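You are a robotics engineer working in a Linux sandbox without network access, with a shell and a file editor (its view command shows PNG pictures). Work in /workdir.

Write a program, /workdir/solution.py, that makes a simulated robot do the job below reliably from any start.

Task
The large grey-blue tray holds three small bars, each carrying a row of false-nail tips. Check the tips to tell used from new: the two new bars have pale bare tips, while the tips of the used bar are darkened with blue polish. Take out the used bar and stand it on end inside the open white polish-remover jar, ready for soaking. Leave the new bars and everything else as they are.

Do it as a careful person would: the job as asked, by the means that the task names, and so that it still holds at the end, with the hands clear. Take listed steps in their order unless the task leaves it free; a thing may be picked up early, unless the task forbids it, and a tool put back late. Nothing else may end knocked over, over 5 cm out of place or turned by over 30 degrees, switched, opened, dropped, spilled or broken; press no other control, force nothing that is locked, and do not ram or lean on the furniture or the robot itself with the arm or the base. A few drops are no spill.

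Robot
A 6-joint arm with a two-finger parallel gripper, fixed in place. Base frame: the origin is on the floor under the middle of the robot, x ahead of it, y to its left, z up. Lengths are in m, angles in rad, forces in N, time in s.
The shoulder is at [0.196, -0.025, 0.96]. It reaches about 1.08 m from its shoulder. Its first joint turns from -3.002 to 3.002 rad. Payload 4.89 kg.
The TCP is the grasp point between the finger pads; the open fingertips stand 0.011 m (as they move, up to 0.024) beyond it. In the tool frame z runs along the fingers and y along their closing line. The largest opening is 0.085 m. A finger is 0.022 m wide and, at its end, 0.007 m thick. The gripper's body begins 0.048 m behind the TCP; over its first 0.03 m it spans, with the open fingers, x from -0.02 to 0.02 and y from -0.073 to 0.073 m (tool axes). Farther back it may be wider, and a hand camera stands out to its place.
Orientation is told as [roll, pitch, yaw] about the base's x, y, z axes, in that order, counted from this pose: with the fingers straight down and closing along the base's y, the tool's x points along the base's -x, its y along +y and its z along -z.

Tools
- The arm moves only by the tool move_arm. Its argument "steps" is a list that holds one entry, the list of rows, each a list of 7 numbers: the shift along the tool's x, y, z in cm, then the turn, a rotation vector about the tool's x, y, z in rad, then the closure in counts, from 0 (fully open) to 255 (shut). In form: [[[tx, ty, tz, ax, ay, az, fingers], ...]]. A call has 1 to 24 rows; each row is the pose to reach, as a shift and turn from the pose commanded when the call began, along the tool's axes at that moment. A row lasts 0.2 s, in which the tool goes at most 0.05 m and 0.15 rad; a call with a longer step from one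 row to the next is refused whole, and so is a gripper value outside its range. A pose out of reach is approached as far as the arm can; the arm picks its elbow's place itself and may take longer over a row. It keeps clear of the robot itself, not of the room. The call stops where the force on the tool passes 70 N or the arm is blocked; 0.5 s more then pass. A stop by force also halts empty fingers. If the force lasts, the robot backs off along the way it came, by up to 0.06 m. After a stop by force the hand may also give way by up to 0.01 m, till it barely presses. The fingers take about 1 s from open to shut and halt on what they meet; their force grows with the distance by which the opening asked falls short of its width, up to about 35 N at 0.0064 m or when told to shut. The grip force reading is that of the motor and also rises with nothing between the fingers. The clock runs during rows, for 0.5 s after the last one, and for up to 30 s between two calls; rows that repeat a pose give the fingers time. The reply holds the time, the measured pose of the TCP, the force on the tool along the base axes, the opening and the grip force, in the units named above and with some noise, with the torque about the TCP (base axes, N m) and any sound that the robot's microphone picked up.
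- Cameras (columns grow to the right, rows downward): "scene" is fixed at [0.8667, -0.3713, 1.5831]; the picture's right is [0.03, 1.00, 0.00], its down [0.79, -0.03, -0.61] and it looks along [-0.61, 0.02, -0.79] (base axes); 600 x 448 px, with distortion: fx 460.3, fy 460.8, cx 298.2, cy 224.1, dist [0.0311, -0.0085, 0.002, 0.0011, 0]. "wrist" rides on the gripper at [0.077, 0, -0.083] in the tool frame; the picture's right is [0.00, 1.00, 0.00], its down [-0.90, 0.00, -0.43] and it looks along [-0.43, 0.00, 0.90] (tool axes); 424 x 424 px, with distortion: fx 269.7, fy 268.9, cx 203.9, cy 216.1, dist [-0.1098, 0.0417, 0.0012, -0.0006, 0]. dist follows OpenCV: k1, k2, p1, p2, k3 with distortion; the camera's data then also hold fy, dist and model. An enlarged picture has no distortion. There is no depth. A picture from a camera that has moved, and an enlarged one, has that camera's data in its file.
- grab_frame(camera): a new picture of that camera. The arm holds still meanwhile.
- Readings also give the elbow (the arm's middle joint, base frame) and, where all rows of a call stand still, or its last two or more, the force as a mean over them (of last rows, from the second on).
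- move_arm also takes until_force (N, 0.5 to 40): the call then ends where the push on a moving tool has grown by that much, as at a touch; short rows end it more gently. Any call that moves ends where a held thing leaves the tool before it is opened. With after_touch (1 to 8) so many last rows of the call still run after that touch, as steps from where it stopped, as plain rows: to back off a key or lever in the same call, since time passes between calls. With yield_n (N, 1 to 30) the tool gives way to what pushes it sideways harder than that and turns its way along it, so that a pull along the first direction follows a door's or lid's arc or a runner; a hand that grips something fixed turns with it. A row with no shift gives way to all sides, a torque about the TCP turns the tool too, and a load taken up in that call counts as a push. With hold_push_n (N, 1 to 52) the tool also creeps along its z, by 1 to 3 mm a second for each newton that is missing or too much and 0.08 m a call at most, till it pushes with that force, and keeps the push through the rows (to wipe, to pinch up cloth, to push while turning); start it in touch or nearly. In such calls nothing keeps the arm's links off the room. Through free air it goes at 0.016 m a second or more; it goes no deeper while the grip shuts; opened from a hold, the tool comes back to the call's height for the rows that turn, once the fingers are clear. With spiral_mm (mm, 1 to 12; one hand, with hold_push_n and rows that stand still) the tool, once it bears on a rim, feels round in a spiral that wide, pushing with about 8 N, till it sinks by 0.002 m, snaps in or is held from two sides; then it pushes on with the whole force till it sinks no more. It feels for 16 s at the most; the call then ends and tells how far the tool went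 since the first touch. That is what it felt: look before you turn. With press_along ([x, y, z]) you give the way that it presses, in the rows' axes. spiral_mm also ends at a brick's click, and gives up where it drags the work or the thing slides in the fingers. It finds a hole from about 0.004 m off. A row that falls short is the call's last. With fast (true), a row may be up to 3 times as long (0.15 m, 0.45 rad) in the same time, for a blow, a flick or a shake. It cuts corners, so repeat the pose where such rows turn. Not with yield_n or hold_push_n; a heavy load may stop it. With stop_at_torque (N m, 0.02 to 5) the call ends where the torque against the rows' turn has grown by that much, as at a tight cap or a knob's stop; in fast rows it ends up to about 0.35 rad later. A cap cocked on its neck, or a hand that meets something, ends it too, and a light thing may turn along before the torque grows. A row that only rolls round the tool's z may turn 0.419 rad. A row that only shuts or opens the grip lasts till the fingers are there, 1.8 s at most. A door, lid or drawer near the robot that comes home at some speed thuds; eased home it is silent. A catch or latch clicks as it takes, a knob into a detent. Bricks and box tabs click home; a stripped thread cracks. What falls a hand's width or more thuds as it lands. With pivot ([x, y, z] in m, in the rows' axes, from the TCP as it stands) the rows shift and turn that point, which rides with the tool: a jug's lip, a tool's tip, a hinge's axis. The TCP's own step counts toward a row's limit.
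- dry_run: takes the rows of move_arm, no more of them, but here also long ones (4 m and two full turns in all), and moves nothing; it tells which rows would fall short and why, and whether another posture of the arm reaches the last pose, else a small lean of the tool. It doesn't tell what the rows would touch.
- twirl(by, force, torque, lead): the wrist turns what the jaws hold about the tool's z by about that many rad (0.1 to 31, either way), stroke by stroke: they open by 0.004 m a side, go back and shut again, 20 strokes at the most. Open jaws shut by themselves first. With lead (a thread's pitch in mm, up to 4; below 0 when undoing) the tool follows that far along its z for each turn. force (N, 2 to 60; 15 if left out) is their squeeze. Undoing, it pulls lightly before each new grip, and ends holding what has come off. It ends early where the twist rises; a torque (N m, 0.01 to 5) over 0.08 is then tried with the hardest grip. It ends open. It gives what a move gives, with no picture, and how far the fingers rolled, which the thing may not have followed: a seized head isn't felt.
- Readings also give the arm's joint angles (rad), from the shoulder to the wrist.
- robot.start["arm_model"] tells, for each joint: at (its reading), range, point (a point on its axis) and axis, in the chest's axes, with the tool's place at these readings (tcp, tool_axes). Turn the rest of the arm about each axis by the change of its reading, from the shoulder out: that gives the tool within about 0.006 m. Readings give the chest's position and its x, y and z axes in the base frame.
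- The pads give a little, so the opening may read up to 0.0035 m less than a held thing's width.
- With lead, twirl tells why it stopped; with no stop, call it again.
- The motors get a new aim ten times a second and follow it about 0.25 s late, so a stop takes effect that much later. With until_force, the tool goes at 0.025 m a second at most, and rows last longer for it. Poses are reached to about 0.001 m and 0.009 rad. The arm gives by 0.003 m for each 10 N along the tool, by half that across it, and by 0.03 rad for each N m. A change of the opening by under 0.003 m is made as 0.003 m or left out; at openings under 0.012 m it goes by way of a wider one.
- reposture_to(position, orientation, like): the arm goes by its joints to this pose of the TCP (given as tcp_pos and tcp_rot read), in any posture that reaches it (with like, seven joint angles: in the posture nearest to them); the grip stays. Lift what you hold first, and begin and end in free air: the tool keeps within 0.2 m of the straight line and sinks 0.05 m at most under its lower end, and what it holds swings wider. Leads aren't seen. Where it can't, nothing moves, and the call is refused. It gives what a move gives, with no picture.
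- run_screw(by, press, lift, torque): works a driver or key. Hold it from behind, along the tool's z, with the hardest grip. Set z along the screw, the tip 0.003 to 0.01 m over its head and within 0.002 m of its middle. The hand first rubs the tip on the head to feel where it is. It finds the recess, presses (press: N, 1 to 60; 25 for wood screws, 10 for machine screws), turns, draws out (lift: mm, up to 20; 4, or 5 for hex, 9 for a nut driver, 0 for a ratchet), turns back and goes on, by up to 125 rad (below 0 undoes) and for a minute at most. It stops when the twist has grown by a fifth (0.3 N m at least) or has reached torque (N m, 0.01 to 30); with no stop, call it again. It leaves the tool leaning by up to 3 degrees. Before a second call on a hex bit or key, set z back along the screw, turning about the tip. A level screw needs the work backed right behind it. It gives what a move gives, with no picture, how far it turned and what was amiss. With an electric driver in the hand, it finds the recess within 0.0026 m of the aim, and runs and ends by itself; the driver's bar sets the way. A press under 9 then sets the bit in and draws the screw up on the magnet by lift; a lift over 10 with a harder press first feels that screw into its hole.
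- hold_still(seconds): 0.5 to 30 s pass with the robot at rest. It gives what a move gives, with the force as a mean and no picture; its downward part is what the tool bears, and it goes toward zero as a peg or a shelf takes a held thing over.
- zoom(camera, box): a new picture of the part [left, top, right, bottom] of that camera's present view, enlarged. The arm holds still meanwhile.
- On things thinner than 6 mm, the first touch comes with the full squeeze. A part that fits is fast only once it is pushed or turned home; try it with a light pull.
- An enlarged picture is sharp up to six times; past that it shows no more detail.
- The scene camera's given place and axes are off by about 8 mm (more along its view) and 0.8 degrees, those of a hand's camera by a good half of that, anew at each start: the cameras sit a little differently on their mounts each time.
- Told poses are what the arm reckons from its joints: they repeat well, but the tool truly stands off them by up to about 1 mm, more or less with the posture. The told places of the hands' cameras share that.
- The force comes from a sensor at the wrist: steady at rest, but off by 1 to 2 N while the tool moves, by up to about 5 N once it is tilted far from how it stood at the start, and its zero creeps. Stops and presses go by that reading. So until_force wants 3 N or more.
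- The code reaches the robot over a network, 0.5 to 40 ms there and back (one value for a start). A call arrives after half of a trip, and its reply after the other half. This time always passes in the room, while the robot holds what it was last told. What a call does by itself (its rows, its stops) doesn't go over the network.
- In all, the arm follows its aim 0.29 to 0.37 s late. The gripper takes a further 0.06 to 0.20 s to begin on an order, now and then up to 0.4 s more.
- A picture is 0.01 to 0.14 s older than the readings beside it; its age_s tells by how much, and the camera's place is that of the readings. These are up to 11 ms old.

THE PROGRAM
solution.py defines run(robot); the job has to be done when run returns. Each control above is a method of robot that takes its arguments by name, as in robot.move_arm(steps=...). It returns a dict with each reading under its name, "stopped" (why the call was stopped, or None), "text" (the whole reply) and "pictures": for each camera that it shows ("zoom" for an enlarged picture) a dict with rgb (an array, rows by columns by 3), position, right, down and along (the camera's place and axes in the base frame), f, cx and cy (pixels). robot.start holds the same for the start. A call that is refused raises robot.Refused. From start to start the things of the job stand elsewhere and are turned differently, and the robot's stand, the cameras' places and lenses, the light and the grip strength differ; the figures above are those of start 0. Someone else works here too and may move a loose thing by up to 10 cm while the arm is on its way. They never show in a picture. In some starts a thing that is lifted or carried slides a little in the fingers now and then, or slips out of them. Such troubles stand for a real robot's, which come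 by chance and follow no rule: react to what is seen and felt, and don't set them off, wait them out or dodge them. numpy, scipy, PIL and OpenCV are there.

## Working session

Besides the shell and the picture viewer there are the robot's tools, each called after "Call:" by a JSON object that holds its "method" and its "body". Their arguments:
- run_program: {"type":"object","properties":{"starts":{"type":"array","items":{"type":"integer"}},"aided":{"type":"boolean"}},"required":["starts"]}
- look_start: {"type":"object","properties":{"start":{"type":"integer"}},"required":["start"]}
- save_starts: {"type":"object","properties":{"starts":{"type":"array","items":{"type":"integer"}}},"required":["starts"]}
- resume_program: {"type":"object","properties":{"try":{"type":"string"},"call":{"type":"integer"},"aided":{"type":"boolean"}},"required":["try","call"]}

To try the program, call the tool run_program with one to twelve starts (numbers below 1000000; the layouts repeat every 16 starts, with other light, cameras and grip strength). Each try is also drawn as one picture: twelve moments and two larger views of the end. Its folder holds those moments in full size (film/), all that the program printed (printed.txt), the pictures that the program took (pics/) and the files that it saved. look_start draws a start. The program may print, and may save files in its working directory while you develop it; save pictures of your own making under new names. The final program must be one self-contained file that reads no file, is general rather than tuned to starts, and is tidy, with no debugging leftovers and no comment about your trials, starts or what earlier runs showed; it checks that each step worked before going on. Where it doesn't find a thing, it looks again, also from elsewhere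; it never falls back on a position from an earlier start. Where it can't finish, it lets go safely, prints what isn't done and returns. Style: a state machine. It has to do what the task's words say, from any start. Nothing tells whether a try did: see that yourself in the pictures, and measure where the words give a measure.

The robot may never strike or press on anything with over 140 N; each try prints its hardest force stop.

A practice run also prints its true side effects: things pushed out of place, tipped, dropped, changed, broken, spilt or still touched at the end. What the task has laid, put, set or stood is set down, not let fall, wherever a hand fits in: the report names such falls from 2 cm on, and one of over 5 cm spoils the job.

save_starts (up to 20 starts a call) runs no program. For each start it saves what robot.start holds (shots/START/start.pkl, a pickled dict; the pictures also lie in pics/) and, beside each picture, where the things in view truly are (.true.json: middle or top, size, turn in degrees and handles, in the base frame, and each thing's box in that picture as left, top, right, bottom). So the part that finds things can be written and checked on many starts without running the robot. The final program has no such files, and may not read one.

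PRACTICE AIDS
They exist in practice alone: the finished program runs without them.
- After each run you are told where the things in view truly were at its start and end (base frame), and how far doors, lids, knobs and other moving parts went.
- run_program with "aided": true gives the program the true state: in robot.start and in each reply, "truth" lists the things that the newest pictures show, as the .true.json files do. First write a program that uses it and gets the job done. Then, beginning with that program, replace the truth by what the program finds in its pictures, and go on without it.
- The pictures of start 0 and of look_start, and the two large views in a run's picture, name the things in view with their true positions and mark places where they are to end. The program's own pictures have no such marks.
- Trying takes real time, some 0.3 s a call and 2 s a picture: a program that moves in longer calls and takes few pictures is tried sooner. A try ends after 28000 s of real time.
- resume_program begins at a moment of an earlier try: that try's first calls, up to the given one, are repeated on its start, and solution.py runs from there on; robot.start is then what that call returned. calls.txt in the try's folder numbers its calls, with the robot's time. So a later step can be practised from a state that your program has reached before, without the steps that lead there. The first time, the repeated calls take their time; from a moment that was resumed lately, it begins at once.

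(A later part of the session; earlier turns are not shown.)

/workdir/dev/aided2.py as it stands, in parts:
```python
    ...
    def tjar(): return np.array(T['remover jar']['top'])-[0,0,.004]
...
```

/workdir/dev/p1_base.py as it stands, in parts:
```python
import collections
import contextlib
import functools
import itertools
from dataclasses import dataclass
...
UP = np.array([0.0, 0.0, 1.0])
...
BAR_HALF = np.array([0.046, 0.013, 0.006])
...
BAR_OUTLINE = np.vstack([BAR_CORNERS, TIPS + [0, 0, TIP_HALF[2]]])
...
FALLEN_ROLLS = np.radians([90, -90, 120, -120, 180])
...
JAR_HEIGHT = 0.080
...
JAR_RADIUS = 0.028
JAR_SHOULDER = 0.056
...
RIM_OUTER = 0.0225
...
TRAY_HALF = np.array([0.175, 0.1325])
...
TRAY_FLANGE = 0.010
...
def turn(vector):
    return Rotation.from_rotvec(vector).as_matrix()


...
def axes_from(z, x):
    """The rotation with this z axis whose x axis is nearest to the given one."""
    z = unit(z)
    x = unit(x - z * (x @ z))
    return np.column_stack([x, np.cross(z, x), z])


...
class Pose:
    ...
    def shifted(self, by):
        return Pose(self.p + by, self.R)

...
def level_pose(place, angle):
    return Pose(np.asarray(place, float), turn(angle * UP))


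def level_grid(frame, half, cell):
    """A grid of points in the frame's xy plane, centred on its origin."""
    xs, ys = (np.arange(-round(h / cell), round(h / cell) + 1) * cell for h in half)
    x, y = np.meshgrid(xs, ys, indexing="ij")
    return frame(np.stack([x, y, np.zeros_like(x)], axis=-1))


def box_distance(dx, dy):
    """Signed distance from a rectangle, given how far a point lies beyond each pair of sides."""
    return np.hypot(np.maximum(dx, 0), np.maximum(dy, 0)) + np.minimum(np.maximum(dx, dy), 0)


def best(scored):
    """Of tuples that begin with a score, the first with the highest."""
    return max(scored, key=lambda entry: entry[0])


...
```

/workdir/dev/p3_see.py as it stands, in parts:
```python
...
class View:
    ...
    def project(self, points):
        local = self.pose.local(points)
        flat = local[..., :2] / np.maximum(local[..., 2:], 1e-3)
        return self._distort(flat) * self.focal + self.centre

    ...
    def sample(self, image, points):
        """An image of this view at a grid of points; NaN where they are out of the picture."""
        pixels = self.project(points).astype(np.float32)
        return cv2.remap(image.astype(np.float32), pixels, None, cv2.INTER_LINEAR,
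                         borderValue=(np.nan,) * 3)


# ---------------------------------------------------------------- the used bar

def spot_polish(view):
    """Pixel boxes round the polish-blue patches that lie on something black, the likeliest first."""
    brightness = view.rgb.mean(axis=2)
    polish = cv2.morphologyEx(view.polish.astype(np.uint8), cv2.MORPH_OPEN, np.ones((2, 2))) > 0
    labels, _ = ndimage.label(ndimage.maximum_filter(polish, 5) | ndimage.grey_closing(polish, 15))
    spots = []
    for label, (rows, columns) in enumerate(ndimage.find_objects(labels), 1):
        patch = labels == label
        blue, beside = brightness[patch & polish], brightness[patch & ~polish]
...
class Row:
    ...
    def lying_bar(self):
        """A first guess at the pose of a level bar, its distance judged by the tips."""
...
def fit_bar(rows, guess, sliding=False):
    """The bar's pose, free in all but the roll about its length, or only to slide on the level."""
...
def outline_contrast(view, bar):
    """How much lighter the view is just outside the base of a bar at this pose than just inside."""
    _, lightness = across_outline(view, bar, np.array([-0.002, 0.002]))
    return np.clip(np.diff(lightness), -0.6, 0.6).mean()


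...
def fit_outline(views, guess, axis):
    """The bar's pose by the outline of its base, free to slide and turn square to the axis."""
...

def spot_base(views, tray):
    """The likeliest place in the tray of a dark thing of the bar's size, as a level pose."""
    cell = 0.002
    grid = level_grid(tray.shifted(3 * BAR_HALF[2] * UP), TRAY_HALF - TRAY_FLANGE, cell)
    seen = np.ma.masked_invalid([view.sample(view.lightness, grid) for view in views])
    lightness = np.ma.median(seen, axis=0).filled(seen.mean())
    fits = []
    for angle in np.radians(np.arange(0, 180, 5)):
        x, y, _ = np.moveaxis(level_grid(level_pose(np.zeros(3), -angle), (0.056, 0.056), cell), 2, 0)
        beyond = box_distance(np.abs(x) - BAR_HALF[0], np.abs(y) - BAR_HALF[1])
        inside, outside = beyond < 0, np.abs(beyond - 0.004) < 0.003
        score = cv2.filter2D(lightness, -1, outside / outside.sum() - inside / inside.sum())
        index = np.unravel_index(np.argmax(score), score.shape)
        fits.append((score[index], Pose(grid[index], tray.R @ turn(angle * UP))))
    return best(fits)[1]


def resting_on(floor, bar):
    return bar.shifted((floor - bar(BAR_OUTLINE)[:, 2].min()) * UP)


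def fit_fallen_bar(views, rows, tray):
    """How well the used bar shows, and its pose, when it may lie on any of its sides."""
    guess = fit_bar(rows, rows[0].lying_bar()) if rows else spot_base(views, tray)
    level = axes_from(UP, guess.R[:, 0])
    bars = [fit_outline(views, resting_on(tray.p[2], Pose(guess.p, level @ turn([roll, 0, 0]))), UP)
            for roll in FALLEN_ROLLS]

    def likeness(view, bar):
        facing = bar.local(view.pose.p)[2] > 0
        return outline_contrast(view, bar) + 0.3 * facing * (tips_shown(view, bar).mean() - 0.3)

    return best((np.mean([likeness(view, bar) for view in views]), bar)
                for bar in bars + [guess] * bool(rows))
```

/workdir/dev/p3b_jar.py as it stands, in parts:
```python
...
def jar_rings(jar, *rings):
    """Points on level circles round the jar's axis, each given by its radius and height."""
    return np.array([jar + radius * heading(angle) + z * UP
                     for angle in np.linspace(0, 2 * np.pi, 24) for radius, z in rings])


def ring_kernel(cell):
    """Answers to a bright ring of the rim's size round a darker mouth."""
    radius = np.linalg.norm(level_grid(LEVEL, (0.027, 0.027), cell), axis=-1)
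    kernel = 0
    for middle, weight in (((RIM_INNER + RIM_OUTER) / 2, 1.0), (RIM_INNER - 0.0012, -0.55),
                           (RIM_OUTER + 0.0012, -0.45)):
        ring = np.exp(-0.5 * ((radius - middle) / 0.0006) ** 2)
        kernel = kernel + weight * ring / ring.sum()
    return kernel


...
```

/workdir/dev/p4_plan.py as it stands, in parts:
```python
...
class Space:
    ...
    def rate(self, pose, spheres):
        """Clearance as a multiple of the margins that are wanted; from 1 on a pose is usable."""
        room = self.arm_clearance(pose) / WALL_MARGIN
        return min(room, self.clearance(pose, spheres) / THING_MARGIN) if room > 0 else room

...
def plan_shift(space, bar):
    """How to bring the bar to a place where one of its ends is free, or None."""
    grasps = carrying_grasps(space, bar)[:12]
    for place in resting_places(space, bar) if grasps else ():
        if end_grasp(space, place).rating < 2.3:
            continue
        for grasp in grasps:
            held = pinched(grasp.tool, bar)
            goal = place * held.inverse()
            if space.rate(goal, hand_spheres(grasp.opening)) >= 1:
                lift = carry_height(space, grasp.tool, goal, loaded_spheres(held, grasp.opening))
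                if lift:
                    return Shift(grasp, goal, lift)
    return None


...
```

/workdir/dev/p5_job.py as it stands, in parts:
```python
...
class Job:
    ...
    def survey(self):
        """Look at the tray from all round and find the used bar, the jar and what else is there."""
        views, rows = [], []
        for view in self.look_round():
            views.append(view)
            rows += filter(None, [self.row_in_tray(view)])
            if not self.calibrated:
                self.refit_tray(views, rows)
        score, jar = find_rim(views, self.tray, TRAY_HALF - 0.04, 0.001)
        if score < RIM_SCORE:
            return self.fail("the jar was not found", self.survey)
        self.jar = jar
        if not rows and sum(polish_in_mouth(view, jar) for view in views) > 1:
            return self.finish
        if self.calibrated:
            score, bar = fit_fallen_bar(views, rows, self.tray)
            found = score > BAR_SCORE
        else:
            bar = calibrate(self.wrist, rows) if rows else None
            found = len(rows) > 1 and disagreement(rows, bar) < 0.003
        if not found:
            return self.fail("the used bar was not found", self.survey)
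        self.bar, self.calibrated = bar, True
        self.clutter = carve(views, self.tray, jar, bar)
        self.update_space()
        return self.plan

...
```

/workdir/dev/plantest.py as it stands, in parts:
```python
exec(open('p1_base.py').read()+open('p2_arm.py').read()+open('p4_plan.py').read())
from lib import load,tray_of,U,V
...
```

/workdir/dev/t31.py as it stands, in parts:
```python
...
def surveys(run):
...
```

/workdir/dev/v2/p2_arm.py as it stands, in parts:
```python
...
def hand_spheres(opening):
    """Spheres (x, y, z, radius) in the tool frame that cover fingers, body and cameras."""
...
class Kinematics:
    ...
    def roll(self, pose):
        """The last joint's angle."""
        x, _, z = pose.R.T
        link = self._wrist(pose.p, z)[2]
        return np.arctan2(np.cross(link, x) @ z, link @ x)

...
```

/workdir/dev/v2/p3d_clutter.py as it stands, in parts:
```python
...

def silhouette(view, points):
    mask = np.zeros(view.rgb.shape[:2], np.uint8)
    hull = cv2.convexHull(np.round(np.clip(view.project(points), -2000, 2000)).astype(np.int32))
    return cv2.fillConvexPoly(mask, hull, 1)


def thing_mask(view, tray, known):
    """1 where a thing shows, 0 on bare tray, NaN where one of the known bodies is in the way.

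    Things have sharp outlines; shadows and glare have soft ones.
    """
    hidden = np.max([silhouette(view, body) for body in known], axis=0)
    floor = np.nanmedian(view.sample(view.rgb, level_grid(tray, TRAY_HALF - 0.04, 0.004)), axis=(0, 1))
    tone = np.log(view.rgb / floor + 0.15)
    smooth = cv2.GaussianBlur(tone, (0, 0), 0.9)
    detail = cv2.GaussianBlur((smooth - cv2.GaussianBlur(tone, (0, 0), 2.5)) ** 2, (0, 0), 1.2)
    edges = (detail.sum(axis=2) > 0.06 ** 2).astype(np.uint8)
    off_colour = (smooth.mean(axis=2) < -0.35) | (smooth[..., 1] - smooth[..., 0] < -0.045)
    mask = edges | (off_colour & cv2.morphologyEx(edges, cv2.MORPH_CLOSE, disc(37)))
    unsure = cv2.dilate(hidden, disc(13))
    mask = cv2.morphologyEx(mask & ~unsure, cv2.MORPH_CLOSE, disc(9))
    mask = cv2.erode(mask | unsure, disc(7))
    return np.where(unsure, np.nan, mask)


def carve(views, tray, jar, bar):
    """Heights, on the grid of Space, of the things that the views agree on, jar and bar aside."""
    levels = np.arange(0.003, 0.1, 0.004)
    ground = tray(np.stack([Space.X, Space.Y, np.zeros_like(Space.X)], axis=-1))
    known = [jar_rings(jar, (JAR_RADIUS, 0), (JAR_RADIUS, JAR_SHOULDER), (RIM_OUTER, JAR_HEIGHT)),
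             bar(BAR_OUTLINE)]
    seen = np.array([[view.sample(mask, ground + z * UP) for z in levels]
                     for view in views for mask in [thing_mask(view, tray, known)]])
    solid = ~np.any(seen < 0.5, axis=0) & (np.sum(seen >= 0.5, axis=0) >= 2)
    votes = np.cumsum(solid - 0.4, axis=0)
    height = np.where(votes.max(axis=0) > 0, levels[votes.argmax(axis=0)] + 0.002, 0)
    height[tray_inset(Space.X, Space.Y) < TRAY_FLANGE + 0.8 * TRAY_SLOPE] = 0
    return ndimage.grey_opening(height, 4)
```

Call:
{"method": "run_program", "body": {"starts": [232,234,239,240,241,242], "aided": true}}

```text
start 232: the program ran to its end; ended at 138 s after 90 calls; force stops 0; side effects: none; picture: runs/021_start232/film.png
truly, at the start (base frame, m): used tip bar middle [0.502, -0.417, 0.855], turned 45.0 degrees; remover jar top [0.419, -0.4, 0.85], turned 69.0 degrees; lipstick cap middle [0.38, -0.352, 0.898], turned -45.0 degrees; lipstick middle [0.38, -0.352, 0.879], turned -45.0 degrees; nail remover jar middle [0.419, -0.4, 0.886], turned 69.0 degrees; powder case middle [0.474, -0.264, 0.871], turned -45.0 degrees; plastic tray middle [0.507, -0.405, 0.862], turned -45.0 degrees; bare tip bar middle [0.537, -0.509, 0.855], turned -45.0 degrees
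truly, at the end (base frame, m): used tip bar middle [0.423, -0.398, 0.896], turned 97.0 degrees; remover jar top [0.419, -0.4, 0.85], turned 69.0 degrees; lipstick cap middle [0.38, -0.352, 0.898], turned -45.0 degrees; nail remover jar middle [0.419, -0.4, 0.886], turned 69.0 degrees; lipstick middle [0.38, -0.352, 0.879], turned -45.0 degrees; powder case middle [0.474, -0.264, 0.871], turned -45.0 degrees; plastic tray middle [0.507, -0.405, 0.862], turned -45.0 degrees; bare tip bar middle [0.537, -0.509, 0.855], turned -45.0 degrees; bare tip bar middle [0.615, -0.431, 0.855], turned -45.0 degrees; lid middle [0.559, -0.672, 0.852], turned -45.0 degrees
Done: the used bar stands on end in the jar.
locate_tray enter survey approach stand_up!(test drop at 0.57) recover survey approach stand_up align align insert

start 234: the program ran to its end; ended at 304 s after 173 calls; force stops 0; side effects: none; picture: runs/021_start234/film.png
truly, at the start (base frame, m): used tip bar middle [0.573, -0.417, 0.855], turned 45.0 degrees; remover jar top [0.516, -0.376, 0.85], turned 117.0 degrees; powder case middle [0.544, -0.264, 0.871], turned -45.0 degrees
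truly, at the end (base frame, m): used tip bar middle [0.517, -0.376, 0.896], turned -53.0 degrees; remover jar top [0.516, -0.376, 0.85], turned 118.0 degrees; nail remover jar middle [0.516, -0.376, 0.886], turned 118.0 degrees; plastic tray middle [0.578, -0.405, 0.862], turned -45.0 degrees; bare tip bar middle [0.686, -0.431, 0.855], turned -45.0 degrees; bare tip bar middle [0.608, -0.509, 0.855], turned -45.0 degrees; lipstick cap middle [0.451, -0.352, 0.898], turned -45.0 degrees; powder case middle [0.544, -0.264, 0.871], turned -45.0 degrees; lipstick middle [0.451, -0.352, 0.879], turned -45.0 degrees; plastic mug middle [0.863, -0.427, 0.848], turned 125.0 degrees; face mask box middle [0.873, -0.336, 0.824], turned -51.0 degrees
truly, parts that move: keepsake box lid turns from 0 (shut) to 125 (open) degrees: -0 at the start, -0 to -0 on the way, -0 at the end
Done: the used bar stands on end in the jar.
locate_tray enter survey approach stand_up!(test drop at 0.54) recover survey approach(the used bar has been moved) recover survey approach move_aside approach(the used bar has been moved) recover survey approach stand_up align align align align insert verify(the used bar does not show in the jar) recover survey

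start 239: the program ran to its end; ended at 307 s after 189 calls; force stops 0; side effects: none; picture: runs/021_start239/film.png
truly, at the start (base frame, m): used tip bar middle [0.573, -0.488, 0.855], turned 45.0 degrees; remover jar top [0.524, -0.445, 0.85], turned 123.0 degrees; powder case middle [0.545, -0.335, 0.871], turned -45.0 degrees; lipstick cap middle [0.451, -0.423, 0.898], turned -45.0 degrees; lipstick middle [0.451, -0.423, 0.879], turned -45.0 degrees; nail remover jar middle [0.524, -0.445, 0.886], turned 123.0 degrees
truly, at the end (base frame, m): used tip bar middle [0.524, -0.445, 0.896], turned -52.0 degrees; remover jar top [0.524, -0.445, 0.85], turned 123.0 degrees; nail remover jar middle [0.524, -0.445, 0.886], turned 123.0 degrees; plastic tray middle [0.578, -0.476, 0.862], turned -45.0 degrees; bare tip bar middle [0.608, -0.58, 0.855], turned -45.0 degrees; bare tip bar middle [0.69, -0.504, 0.855], turned -44.0 degrees; lipstick cap middle [0.451, -0.423, 0.898], turned -45.0 degrees; lipstick middle [0.451, -0.423, 0.879], turned -45.0 degrees; powder case middle [0.545, -0.335, 0.871], turned -45.0 degrees; plastic mug middle [0.863, -0.497, 0.848], turned 125.0 degrees; face mask box middle [0.873, -0.406, 0.824], turned -51.0 degrees; comic book middle [0.521, -0.561, 0.662], turned 135.0 degrees; comic book middle [0.509, -0.544, 0.662], turned 135.0 degrees; comic book middle [0.49, -0.534, 0.662], turned 135.0 degrees; comic book middle [0.479, -0.516, 0.662], turned 135.0 degrees; comic book middle [0.464, -0.502, 0.662], turned 135.0 degrees
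Done: the used bar stands on end in the jar.
locate_tray enter survey approach(the used bar has been moved) recover survey approach stand_up!(test drop at 0.34) recover survey approach(the used bar has been moved) recover survey(the used bar was not found) survey approach move_aside approach stand_up align align align insert verify(the used bar does not show in the jar) recover survey

start 240: the program ran to its end; ended at 188 s after 120 calls; force stops 0; side effects: none; picture: runs/021_start240/film.png
truly, at the start (base frame, m): used tip bar middle [0.608, -0.453, 0.855], turned 45.0 degrees; remover jar top [0.602, -0.376, 0.85], turned 135.0 degrees; lipstick cap middle [0.486, -0.387, 0.898], turned -45.0 degrees; lipstick middle [0.486, -0.387, 0.879], turned -45.0 degrees; powder case middle [0.58, -0.3, 0.871], turned -45.0 degrees; nail remover jar middle [0.602, -0.376, 0.886], turned 135.0 degrees; plastic tray middle [0.613, -0.441, 0.862], turned -45.0 degrees
truly, at the end (base frame, m): used tip bar middle [0.602, -0.375, 0.896], turned -37.0 degrees; remover jar top [0.602, -0.376, 0.85], turned 135.0 degrees; nail remover jar middle [0.602, -0.376, 0.886], turned 135.0 degrees; powder case middle [0.58, -0.3, 0.871], turned -45.0 degrees; lipstick cap middle [0.486, -0.387, 0.898], turned -45.0 degrees; plastic tray middle [0.613, -0.441, 0.862], turned -45.0 degrees; lipstick middle [0.486, -0.387, 0.879], turned -45.0 degrees; bare tip bar middle [0.721, -0.467, 0.855], turned -45.0 degrees; bare tip bar middle [0.643, -0.544, 0.855], turned -45.0 degrees; face mask box middle [0.909, -0.371, 0.824], turned -51.0 degrees; lid middle [0.665, -0.707, 0.852], turned -45.0 degrees
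Done: the used bar stands on end in the jar.
locate_tray enter survey approach move_aside approach stand_up!(test drop at 0.36) recover survey approach move_aside approach stand_up align align insert

start 241: the program ran to its end; ended at 270 s after 169 calls; force stops 0; side effects: none; picture: runs/021_start241/film.png
truly, at the start (base frame, m): used tip bar middle [0.502, -0.417, 0.855], turned 45.0 degrees; remover jar top [0.421, -0.397, 0.85], turned -55.0 degrees; powder case middle [0.474, -0.264, 0.871], turned -45.0 degrees; lipstick cap middle [0.381, -0.352, 0.898], turned -45.0 degrees; nail remover jar middle [0.421, -0.397, 0.886], turned -55.0 degrees; lipstick middle [0.381, -0.352, 0.879], turned -45.0 degrees; plastic tray middle [0.507, -0.405, 0.862], turned -45.0 degrees; bare tip bar middle [0.615, -0.431, 0.855], turned -45.0 degrees; face mask box middle [0.803, -0.336, 0.824], turned -51.0 degrees
truly, at the end (base frame, m): used tip bar middle [0.42, -0.397, 0.896], turned 122.0 degrees; remover jar top [0.421, -0.398, 0.85], turned -55.0 degrees; plastic tray middle [0.507, -0.405, 0.862], turned -45.0 degrees; nail remover jar middle [0.421, -0.398, 0.886], turned -55.0 degrees; bare tip bar middle [0.615, -0.431, 0.855], turned -45.0 degrees; bare tip bar middle [0.538, -0.509, 0.855], turned -45.0 degrees; lipstick cap middle [0.381, -0.352, 0.898], turned -45.0 degrees; lipstick middle [0.381, -0.352, 0.879], turned -45.0 degrees; powder case middle [0.474, -0.264, 0.871], turned -45.0 degrees; lid middle [0.559, -0.672, 0.852], turned -45.0 degrees; plastic mug middle [0.792, -0.426, 0.848], turned 125.0 degrees; face mask box middle [0.803, -0.336, 0.824], turned -51.0 degrees
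truly, parts that move: keepsake box lid turns from 0 (shut) to 125 (open) degrees: -0 at the start, -0 to -0 on the way, -0 at the end
Done: the used bar stands on end in the jar.
locate_tray enter survey approach(the used bar has been moved) recover survey approach move_aside approach stand_up!(test drop at 0.72) recover survey approach(the used bar has been moved) recover survey approach stand_up align align align insert verify(the used bar does not show in the jar) recover survey

start 242: the program ran to its end; ended at 273 s after 163 calls; force stops 0; side effects: none; picture: runs/021_start242/film.png
truly, at the start (base frame, m): used tip bar middle [0.538, -0.382, 0.855], turned 45.0 degrees; remover jar top [0.48, -0.341, 0.85], turned 59.0 degrees; powder case middle [0.509, -0.229, 0.871], turned -45.0 degrees; lipstick cap middle [0.416, -0.317, 0.898], turned -45.0 degrees; nail remover jar middle [0.48, -0.341, 0.886], turned 59.0 degrees; lipstick middle [0.416, -0.317, 0.879], turned -45.0 degrees; plastic tray middle [0.542, -0.37, 0.862], turned -45.0 degrees; bare tip bar middle [0.651, -0.396, 0.855], turned -45.0 degrees; face mask box middle [0.838, -0.3, 0.824], turned -51.0 degrees
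truly, at the end (base frame, m): used tip bar middle [0.397, -0.354, 0.881], turned 48.0 degrees; nail remover jar middle [0.489, -0.346, 0.886], turned 60.0 degrees; plastic tray middle [0.542, -0.37, 0.862], turned -45.0 degrees; bare tip bar middle [0.651, -0.396, 0.855], turned -45.0 degrees; bare tip bar middle [0.573, -0.474, 0.855], turned -45.0 degrees; lipstick cap middle [0.418, -0.308, 0.898], turned -41.0 degrees; powder case middle [0.509, -0.229, 0.871], turned -45.0 degrees; lipstick middle [0.418, -0.308, 0.879], turned -41.0 degrees; plastic mug middle [0.827, -0.391, 0.848], turned 125.0 degrees; face mask box middle [0.838, -0.3, 0.824], turned -51.0 degrees
truly, parts that move: keepsake box lid turns from 0 (shut) to 125 (open) degrees: -0 at the start, -0 to -0 on the way, -0 at the end
Not done: the used bar is not standing in the jar, as the used bar was not found.
locate_tray enter survey approach stand_up!(test drop at 0.33) recover survey(the used bar was not found) survey(the used bar was not found) survey approach(the used bar has been moved) recover survey approach stand_up!(stopped in row 9: the held thing left the tool; the commande) recover survey(the used bar was not found) survey(the used bar was not found) survey(the used bar was not found) recover give_up
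```

```bash
cd /workdir/runs; for s in 242 234 239; do echo == $s; sed -n '/test drop/,$p' 021_start$s/dbg.txt | sed 's/tray \[[^]]*\] *[-0-9.]*//; s/jarerr.*//' | cut -c1-170; done
```

```text
== 242
stand_up EXC Halted('test drop at 0.33')
recover -> survey  t 56 open 0.0852 bar [ -8.4 -50.2   9.6] 8.0 180
survey -> survey the used bar was not found t 78 open 0.0852  bar [ -8.4 -50.2   9.6] 8.0 180 err [33.7 17.1 -0.6] 
survey -> survey the used bar was not found t 104 open 0.0852  bar [ -8.4 -50.2   9.6] 8.0 180 err [33.7 17.1 -0.6] 
survey -> plan  t 129 open 0.0852  bar [ -8.4 -50.2   9.6] 8.0 180 err [18.1  3.6 -0.6] 
plan -> approach  t 129 open 0.0852 bar [ -8.4 -50.2   9.6] 8.0 180 rating 3.86 
approach -> recover the used bar has been moved t 142 open 0.0379 bar [ -8.4 -50.2   9.6] 8.0 180 err [18.1  3.6 -0.6]
recover -> survey  t 147 open 0.0852 bar [ -8.4 -50.2   9.6] 8.0 180
survey -> plan  t 170 open 0.0852  bar [ -8.4 -50.2   9.6] 8.0 180 err [17.9  3.8 -0.6] 
plan -> approach  t 170 open 0.0852 bar [ -8.4 -50.2   9.6] 8.0 180 rating 3.88 
approach -> grip  t 184 open 0.0384 bar [ -8.4 -50.2   9.6] 8.0 180 err [17.9  3.8 -0.6]
grip -> stand_up  t 188 open 0.0260 bar [ -8.4 -50.2   9.6] 9.0 180
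   stop: stopped in row 9: the held thing left the tool; the commanded pose is now the measured one [1.5, -1.7, 0.8]
stand_up EXC Halted('stopped in row 9: the held thing left the tool; the commanded pose is now the measured one')
recover -> survey  t 201 open 0.0848 bar [-114.8  -94.2   35.6] 48.0 90
survey -> survey the used bar was not found t 219 open 0.0848  bar [-114.8  -94.2   35.6] 48.0 90 err [123.9 -41.  -26.6] 
survey -> survey the used bar was not found t 244 open 0.0848  bar [-114.8  -94.2   35.6] 48.0 90 err [123.9 -41.  -26.6] 
survey -> survey the used bar was not found t 269 open 0.0848  bar [-114.8  -94.2   35.6] 48.0 90 err [123.9 -41.  -26.6] 
recover -> survey  t 273 open 0.0848 bar [-114.8  -94.2   35.6] 48.0 90
give_up -> None  t 273 open 0.0848 bar [-114.8  -94.2   35.6] 48.0 90
real 402 s
== 234
stand_up EXC Halted('test drop at 0.54')
recover -> survey  t 60 open 0.0850 bar [56.6 -1.2  9.6] 145.0 180
survey -> plan  t 81 open 0.0850  bar [56.6 -1.2  9.6] 145.0 180 err [-1.4 -0.3  3.2] 
plan -> approach  t 81 open 0.0850 bar [56.6 -1.2  9.6] 145.0 180 rating 2.10 shift
approach -> recover the used bar has been moved t 105 open 0.0356 bar [56.6 -1.2  9.6] 145.0 180 err [-1.4 -0.3  3.2]
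recover -> survey  t 110 open 0.0853 bar [56.6 -1.2  9.6] 145.0 180
survey -> plan  t 130 open 0.0853  bar [56.6 -1.2  9.6] 145.0 180 err [-0.7  0.7 -0.6] 
plan -> approach  t 130 open 0.0853 bar [56.6 -1.2  9.6] 145.0 180 rating 2.12 shift
approach -> grip  t 154 open 0.0385 bar [56.6 -1.2  9.6] 145.0 180 err [-0.7  0.7 -0.6]
grip -> move_aside  t 158 open 0.0259 bar [56.6 -1.2  9.6] 144.0 180
move_aside -> plan  t 188 open 0.0385 bar [49.4 19.9  9.6] 104.0 180
plan -> approach  t 188 open 0.0385 bar [49.4 19.9  9.6] 104.0 180 rating 2.33 
approach -> recover the used bar has been moved t 199 open 0.0385 bar [49.4 19.9  9.6] 104.0 180 err [-0.7  0.6 -0.7]
recover -> survey  t 204 open 0.0853 bar [49.4 19.9  9.6] 104.0 180
survey -> plan  t 232 open 0.0853  bar [49.4 19.9  9.6] 104.0 180 err [-0.4  0.5 -0.6] 
plan -> approach  t 232 open 0.0853 bar [49.4 19.9  9.6] 104.0 180 rating 2.16 
approach -> grip  t 246 open 0.0385 bar [49.4 19.9  9.6] 104.0 180 err [-0.4  0.5 -0.6]
grip -> stand_up  t 251 open 0.0259 bar [49.4 19.9  9.6] 104.0 180
stand_up -> align  t 264 open 0.0259 bar [-64.8 -27.7 157.6] 63.0 87
align -> align  t 266 open 0.0259 bar [-66.2 -24.9 137.6] 71.0 88 held [30.5  0.  47. ] seat 6.0 
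align -> align  t 267 open 0.0259 bar [-64.8 -26.3 136.6] -119.0 92 held [32.3 -0.  45.1] seat 5.6 
align -> align  t 268 open 0.0259 bar [-65.5 -24.2 136.6] 70.0 90 held [31.2 -0.  46.7] seat 5.5 
align -> insert  t 270 open 0.0259 bar [-64.1 -25.6 137.6] -99.0 91 held [31.4 -0.  45.8] seat 5.9 
insert -> release  t 276 open 0.0259 bar [-65.5 -25.6  51.6] -121.0 91
release -> verify  t 282 open 0.0396 bar [-65.5 -24.2  50.6] -53.0 90
verify -> recover the used bar does not show in the jar t 282 open 0.0396 bar [-65.5 -24.2  50.6] -53.0 90
recover -> survey  t 286 open 0.0853 bar [-65.5 -24.2  50.6] -53.0 90
survey -> finish  t 304 open 0.0853  bar [-65.5 -24.2  50.6] -53.0 90 err [112.3 -50.3 -41.6] 
finish -> None  t 304 open 0.0853 bar [-65.5 -24.2  50.6] -53.0 90
real 466 s
== 239
stand_up EXC Halted('test drop at 0.34')
recover -> survey  t 98 open 0.0853 bar [21.9 31.5 19.7] 158.0 167
survey -> plan  t 121 open 0.0853  bar [21.9 31.5 19.7] 158.0 167 err [  0.6  -2.3 -10.7] 
plan -> approach  t 121 open 0.0853 bar [21.9 31.5 19.7] 158.0 167 rating 4.10 shift
approach -> recover the used bar has been moved t 143 open 0.0377 bar [21.9 31.5 19.7] 158.0 167 err [  0.6  -2.3 -10.7]
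recover -> survey  t 149 open 0.0853 bar [21.9 31.5 19.7] 158.0 167
survey -> survey the used bar was not found t 168 open 0.0853  bar [21.9 31.5 19.7] 158.0 167 err [  0.6  -2.3 -10.7] 
survey -> plan  t 193 open 0.0853  bar [21.9 31.5 19.7] 158.0 167 err [  0.5  -2.5 -10.7] 
plan -> approach  t 193 open 0.0853 bar [21.9 31.5 19.7] 158.0 167 rating 4.10 shift
approach -> grip  t 216 open 0.0385 bar [21.9 31.5 19.7] 158.0 167 err [  0.5  -2.5 -10.7]
grip -> move_aside  t 220 open 0.0260 bar [23.4 28.7 19.7] 152.0 167
move_aside -> plan  t 242 open 0.0385 bar [24.1 29.4 10.7] 93.0 180
plan -> approach  t 242 open 0.0385 bar [24.1 29.4 10.7] 93.0 180 rating 2.67 
approach -> grip  t 253 open 0.0385 bar [24.1 29.4 10.7] 93.0 180 err [ 0.5  0.6 -1.9]
grip -> stand_up  t 257 open 0.0260 bar [24.8 28.7 10.7] 92.0 180
stand_up -> align  t 269 open 0.0260 bar [-61.5 -18.  160.7] -166.0 90
align -> align  t 271 open 0.0260 bar [-60.8 -20.1 137.7] -129.0 92 held [31.4  0.  41. ] seat 9.0 
align -> align  t 272 open 0.0260 bar [-59.4 -21.5 136.7] -116.0 97 held [33.1  0.  39.6] seat 8.7 
align -> insert  t 274 open 0.0260 bar [-60.1 -20.8 137.7] -123.0 95 held [32.4 -0.  40.3] seat 8.7 
insert -> release  t 280 open 0.0260 bar [-60.1 -20.8  56.7] -114.0 95
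release -> verify  t 285 open 0.0400 bar [-61.5 -18.   51.7] -52.0 90
verify -> recover the used bar does not show in the jar t 285 open 0.0400 bar [-61.5 -18.   51.7] -52.0 90
recover -> survey  t 289 open 0.0848 bar [-61.5 -18.   51.7] -52.0 90
survey -> finish  t 307 open 0.0848  bar [-61.5 -18.   51.7] -52.0 90 err [ 94.5 -26.4 -42.9] 
finish -> None  t 307 open 0.0848 bar [-61.5 -18.   51.7] -52.0 90
real 453 s
```

View /workdir/runs/021_start242/film.png

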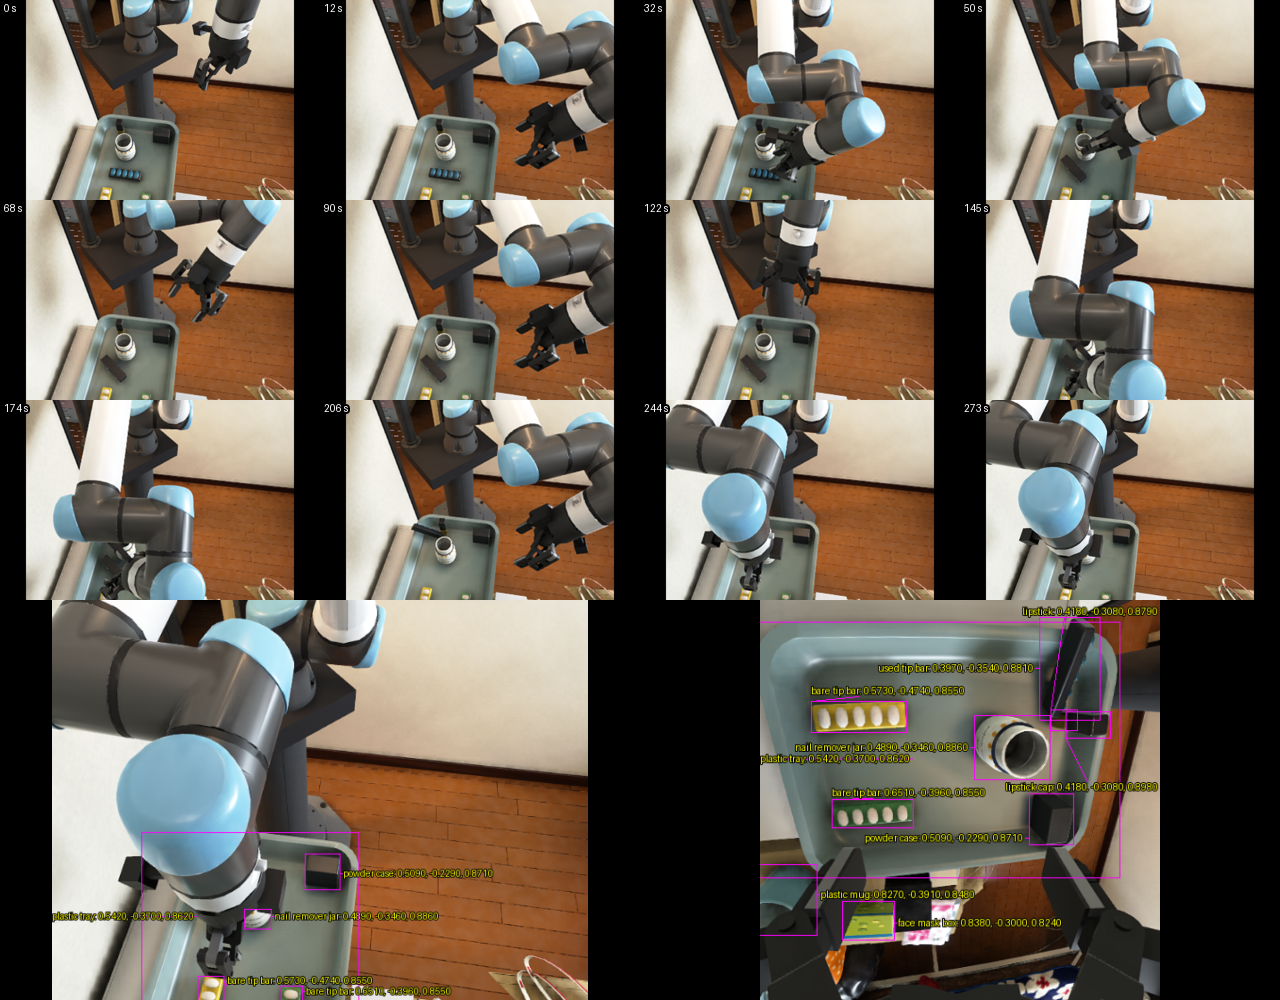

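```bash
cd /workdir/dev
python3 - <<'PY'
def sub(f,a,b):
    s=open(f).read(); assert s.count(a)==1,(f,a,s.count(a)); open(f,'w').write(s.replace(a,b))
# silhouette becomes a method of View
sub('p3d_clutter.py','''def silhouette(view, points):
    mask = np.zeros(view.rgb.shape[:2], np.uint8)
    hull = cv2.convexHull(np.round(np.clip(view.project(points), -2000, 2000)).astype(np.int32))
    return cv2.fillConvexPoly(mask, hull, 1)


''','')
sub('p3d_clutter.py','silhouette(view, body)','view.silhouette(body)')
sub('p3d_clutter.py','''    known = [jar_rings(jar, (JAR_RADIUS, 0), (JAR_RADIUS, JAR_SHOULDER), (RIM_OUTER, JAR_HEIGHT)),
             bar(BAR_OUTLINE)]
''','''    known = [jar_body(jar), bar(BAR_OUTLINE)]
''')
sub('p3b_jar.py','''def ring_kernel''','''def jar_body(jar):
    return jar_rings(jar, (JAR_RADIUS, 0), (JAR_RADIUS, JAR_SHOULDER), (RIM_OUTER, JAR_HEIGHT))


def ring_kernel''')
sub('p3_see.py','''                         borderValue=(np.nan,) * 3)
''','''                         borderValue=(np.nan,) * 3)

    def silhouette(self, points):
        """The mask of the convex body that has these points."""
        hull = cv2.convexHull(np.round(np.clip(self.project(points), -2000, 2000)).astype(np.int32))
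        return cv2.fillConvexPoly(np.zeros(self.rgb.shape[:2], np.uint8), hull, 1)

    def without(self, points):
        """This view, its lightness unknown where the body with these points is in the way."""
        view = copy.copy(self)
        view.lightness = np.where(self.silhouette(points), np.nan, self.lightness).astype(np.float32)
        return view
''')
sub('p1_base.py','import contextlib\n','import contextlib\nimport copy\n')
sub('p3_see.py','''    return np.clip(np.diff(lightness), -0.6, 0.6).mean()
''','''    steps = np.clip(np.diff(lightness), -0.6, 0.6)
    return np.nansum(steps) / max(np.isfinite(steps).sum(), len(steps) / 2)
''')
sub('p4_plan.py','''            if space.rate(goal, hand_spheres(grasp.opening)) >= 1:
''','''            swing = abs(space.kinematics.roll(goal) - space.kinematics.roll(grasp.tool))
            if swing < 2.0 and space.rate(goal, hand_spheres(grasp.opening)) >= 1:
''')
sub('p5_job.py','''fit_fallen_bar(views, rows, self.tray)
''','''fit_fallen_bar([view.without(jar_body(jar)) for view in views], rows, self.tray)
''')
PY
cat > t42.py <<'EOF'
from t31 import *
import time
mx=0
for run in sys.argv[1:]:
    seen={}
    for tray,views,zs,T in surveys(run):
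        rows=list(filter(None,map(find_row,zs))); t=T['used tip bar']; key=(tuple(t['centre']),t['yaw'])
        if seen.get(key,0)>1 or len(views)<3: continue
        seen[key]=seen.get(key,0)+1
        views=[v.without(jar_body(tjar(T))) for v in views]
        def rep(b): return 'tilt %.0f err %s yawerr %.0f'%(np.degrees(np.arccos(np.clip(b.R[2,2],-1,1))),np.round(1e3*(b([0,0,.003])-t['centre']),1),(np.degrees(np.arctan2(b.R[1,0],b.R[0,0]))-t['yaw']+90)%180-90)
        s0,b=fit_fallen_bar(views,[],tray)
        s,b=fit_fallen_bar(views,rows,tray) if rows else (s0,b)
        if t['tilt']==0 and np.linalg.norm(b.p-t['centre'])<.007 and b.R[2,2]>.9: mx=max(mx,s0)
        else: print(f'{run[4:]} true {t["tilt"]} z {t["centre"][2]} rows {len(rows)} {s:.2f} {rep(b)}')
print('max false',mx)
EOF
python3 t42.py $(cd ../runs; ls -d 02[01]_* 016_start112)
```

```text
start112 true 121 z 0.859 rows 2 0.32 tilt 120 err [ 0.9  0.6 -0.7] yawerr 0
start112 true 121 z 0.859 rows 1 0.12 tilt 120 err [ -0.9 -85.9  -0.7] yawerr 30
start112 true 90 z 0.859 rows 2 0.49 tilt 90 err [ 1.   0.8 -0.4] yawerr 0
start112 true 90 z 0.859 rows 2 0.48 tilt 90 err [ 1.2  1.  -0.4] yawerr 0
start112 true 90 z 0.859 rows 2 0.49 tilt 90 err [ 0.9  0.  -0.4] yawerr 0
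start112 true 90 z 0.859 rows 2 0.49 tilt 90 err [ 1.   0.3 -0.4] yawerr 0
start232 true 180 z 0.855 rows 0 0.38 tilt 180 err [-0.   1.3 -2.8] yawerr 0
start232 true 180 z 0.855 rows 0 0.38 tilt 180 err [-0.2  1.2 -2.8] yawerr 0
start234 true 121 z 0.859 rows 2 0.48 tilt 120 err [-0.1  0.1 -1.1] yawerr -0
start234 true 121 z 0.859 rows 1 0.48 tilt 120 err [-0.1  0.1 -1.1] yawerr -0
start234 true 90 z 0.859 rows 3 0.43 tilt 90 err [-1.5  0.9 -0.8] yawerr 0
start234 true 90 z 0.859 rows 3 0.42 tilt 90 err [-1.6  1.6 -0.8] yawerr 1
start239 true 180 z 0.855 rows 0 0.11 tilt 180 err [  3.5 162.8  -1.8] yawerr 35
start239 true 180 z 0.855 rows 0 0.08 tilt 180 err [ 14.  166.9  -1.8] yawerr 62
start240 true 90 z 0.859 rows 1 0.33 tilt 90 err [ 0.5  0.3 -1.4] yawerr -0
start240 true 90 z 0.859 rows 1 0.33 tilt 90 err [ 0.5  0.2 -1.4] yawerr -0
start240 true 90 z 0.859 rows 1 0.35 tilt 90 err [ 0.3  0.3 -1.4] yawerr -1
start240 true 90 z 0.859 rows 1 0.38 tilt 90 err [ 0.5  0.3 -1.4] yawerr 0
start240 true 90 z 0.859 rows 1 0.39 tilt 90 err [ 0.4 -0.1 -1.4] yawerr 0
start241 true 180 z 0.855 rows 0 0.31 tilt 180 err [ 0.4 -0.1 -0.5] yawerr -1
start241 true 180 z 0.855 rows 0 0.30 tilt 180 err [ 0.3 -0.3 -0.5] yawerr -1
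start242 true 90 z 0.859 rows 1 0.41 tilt 90 err [-0.6  0.9 -0.5] yawerr -0
start242 true 90 z 0.859 rows 2 0.41 tilt 90 err [-0.7  0.8 -0.5] yawerr -0
start234 true 180 z 0.855 rows 0 0.23 tilt 120 err [-1.2 -0.4  3.2] yawerr 0
start234 true 180 z 0.855 rows 0 0.23 tilt 120 err [-1.4 -0.3  3.2] yawerr 0
start234 true 180 z 0.855 rows 0 0.30 tilt 180 err [-0.4  0.5 -0.6] yawerr -0
start234 true 90 z 0.896 rows 0 0.10 tilt 180 err [ 25.9 104.8 -41.6] yawerr -81
start239 true 167 z 0.864 rows 0 0.19 tilt 180 err [  0.6  -2.3 -10.7] yawerr -5
start239 true 167 z 0.864 rows 0 0.18 tilt 180 err [  0.3  -2.5 -10.7] yawerr -6
start239 true 90 z 0.896 rows 0 0.11 tilt 180 err [ 19.7 103.6 -42.7] yawerr -85
start241 true 180 z 0.855 rows 0 0.30 tilt 180 err [ 0.4  0.1 -0.7] yawerr 0
start241 true 180 z 0.855 rows 0 0.30 tilt 180 err [ 0.3  0.2 -0.7] yawerr -0
start241 true 90 z 0.896 rows 0 0.11 tilt 180 err [ 53.2 125.8 -41.7] yawerr -78
start242 true 180 z 0.855 rows 0 0.07 tilt 180 err [ 11.7 168.2  -0.6] yawerr 57
start242 true 180 z 0.855 rows 0 0.08 tilt 180 err [ 12.4 167.7  -0.6] yawerr 58
start242 true 90 z 0.881 rows 0 0.13 tilt 180 err [  1.4   1.7 -26.6] yawerr -2
start242 true 90 z 0.881 rows 0 0.14 tilt 180 err [ 14.4  14.6 -26.6] yawerr -5
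max false 0.182113237557756
```

```bash
cd /workdir/dev
python3 - <<'PY'
s=open('p3_see.py').read()
a=s.index('def spot_base'); b=s.index('def resting_on')
s=s[:a]+'''def spot_bases(views, tray):
    """Level poses of the patches in the tray that best match the bar's black base."""
    cell, angles = 0.002, np.radians(np.arange(0, 180, 5))
    grid = level_grid(tray.shifted(3 * BAR_HALF[2] * UP), TRAY_HALF - TRAY_FLANGE, cell)
    seen = np.ma.masked_invalid([view.sample(view.lightness, grid) for view in views])
    lightness = np.ma.median(seen, axis=0).filled(seen.mean())
    scores = []
    for angle in angles:
        x, y, _ = np.moveaxis(level_grid(level_pose(np.zeros(3), -angle), (0.056, 0.056), cell), 2, 0)
        beyond = box_distance(np.abs(x) - BAR_HALF[0], np.abs(y) - BAR_HALF[1])
        inside, outside = beyond < 0, np.abs(beyond - 0.004) < 0.003
        scores.append(cv2.filter2D(lightness, -1, outside / outside.sum() - inside / inside.sum()))
    scores = np.array(scores)
    peaks = np.argwhere(scores == ndimage.maximum_filter(scores, (15, 9, 9), mode="wrap"))
    return [Pose(grid[i, j], tray.R @ turn(angles[k] * UP))
            for k, i, j in sorted(peaks, key=lambda peak: -scores[tuple(peak)])[:5]]


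'''+s[b:]
a=s.index('    guess = fit_bar(rows, rows[0].lying_bar()) if rows'); b=s.index('    def likeness')
s=s[:a]+'''    face_up = [fit_bar(rows, rows[0].lying_bar())] if rows else []
    guesses = [Pose(place.p, axes_from(UP, place.R[:, 0]) @ turn([roll, 0, 0]))
               for place in face_up + spot_bases(views, tray) for roll in FALLEN_ROLLS]
    fallen = [fit_outline(views, resting_on(tray.p[2], guess), UP) for guess in guesses]

'''+s[b:]
s=s.replace('''    return best((np.mean([likeness(view, bar) for view in views]), bar)
                for bar in bars + [guess] * bool(rows))
''','''    return best((np.mean([likeness(view, bar) for view in views]), bar) for bar in face_up + fallen)
''')
open('p3_see.py','w').write(s)
PY
time python3 t42.py $(cd ../runs; ls -d 021_* 020_start239 016_start112)
```

```text
start112 true 121 z 0.859 rows 2 0.32 tilt 120 err [ 0.9  0.6 -0.7] yawerr 0
start112 true 121 z 0.859 rows 1 0.33 tilt 120 err [ 0.9  0.6 -0.7] yawerr 0
start112 true 90 z 0.859 rows 2 0.49 tilt 90 err [ 1.   0.8 -0.4] yawerr 0
start112 true 90 z 0.859 rows 2 0.48 tilt 90 err [ 1.1  1.  -0.4] yawerr 0
start112 true 90 z 0.859 rows 2 0.49 tilt 90 err [ 0.9  0.  -0.4] yawerr 0
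start112 true 90 z 0.859 rows 2 0.49 tilt 90 err [ 0.9  0.4 -0.4] yawerr 0
start239 true 180 z 0.855 rows 0 0.32 tilt 180 err [ 1.2  0.9 -1.8] yawerr 1
start239 true 180 z 0.855 rows 0 0.33 tilt 180 err [ 1.1  1.5 -1.8] yawerr -0
start234 true 180 z 0.855 rows 0 0.23 tilt 120 err [-1.2 -0.4  3.2] yawerr 0
start234 true 180 z 0.855 rows 0 0.23 tilt 120 err [-1.4 -0.3  3.2] yawerr 0
start234 true 180 z 0.855 rows 0 0.30 tilt 180 err [-0.4  0.5 -0.6] yawerr -0
start234 true 90 z 0.896 rows 0 0.20 tilt 180 err [  69.4 -150.8  -41.6] yawerr 8
start239 true 167 z 0.864 rows 0 0.19 tilt 180 err [  0.7  -2.3 -10.7] yawerr -5
start239 true 167 z 0.864 rows 0 0.19 tilt 180 err [ -21.5 -136.3  -10.7] yawerr -23
start239 true 90 z 0.896 rows 0 0.20 tilt 180 err [  67.5 -155.   -42.7] yawerr 7
start241 true 180 z 0.855 rows 0 0.30 tilt 180 err [ 0.4  0.1 -0.7] yawerr 0
start241 true 180 z 0.855 rows 0 0.30 tilt 180 err [ 0.3  0.2 -0.7] yawerr -0
start241 true 90 z 0.896 rows 0 0.19 tilt 180 err [  94.  -127.3  -41.7] yawerr 13
start242 true 180 z 0.855 rows 0 0.32 tilt 180 err [-0.5  1.1 -0.6] yawerr -1
start242 true 180 z 0.855 rows 0 0.31 tilt 180 err [-0.5  0.6 -0.6] yawerr 1
start242 true 90 z 0.881 rows 0 0.14 tilt 180 err [ 14.1  14.7 -26.6] yawerr -5
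start242 true 90 z 0.881 rows 0 0.14 tilt 180 err [ 14.4  14.6 -26.6] yawerr -5
max false 0.26453098962995086
real	2m22.995s
user	2m22.249s
sys	0m0.944s
```

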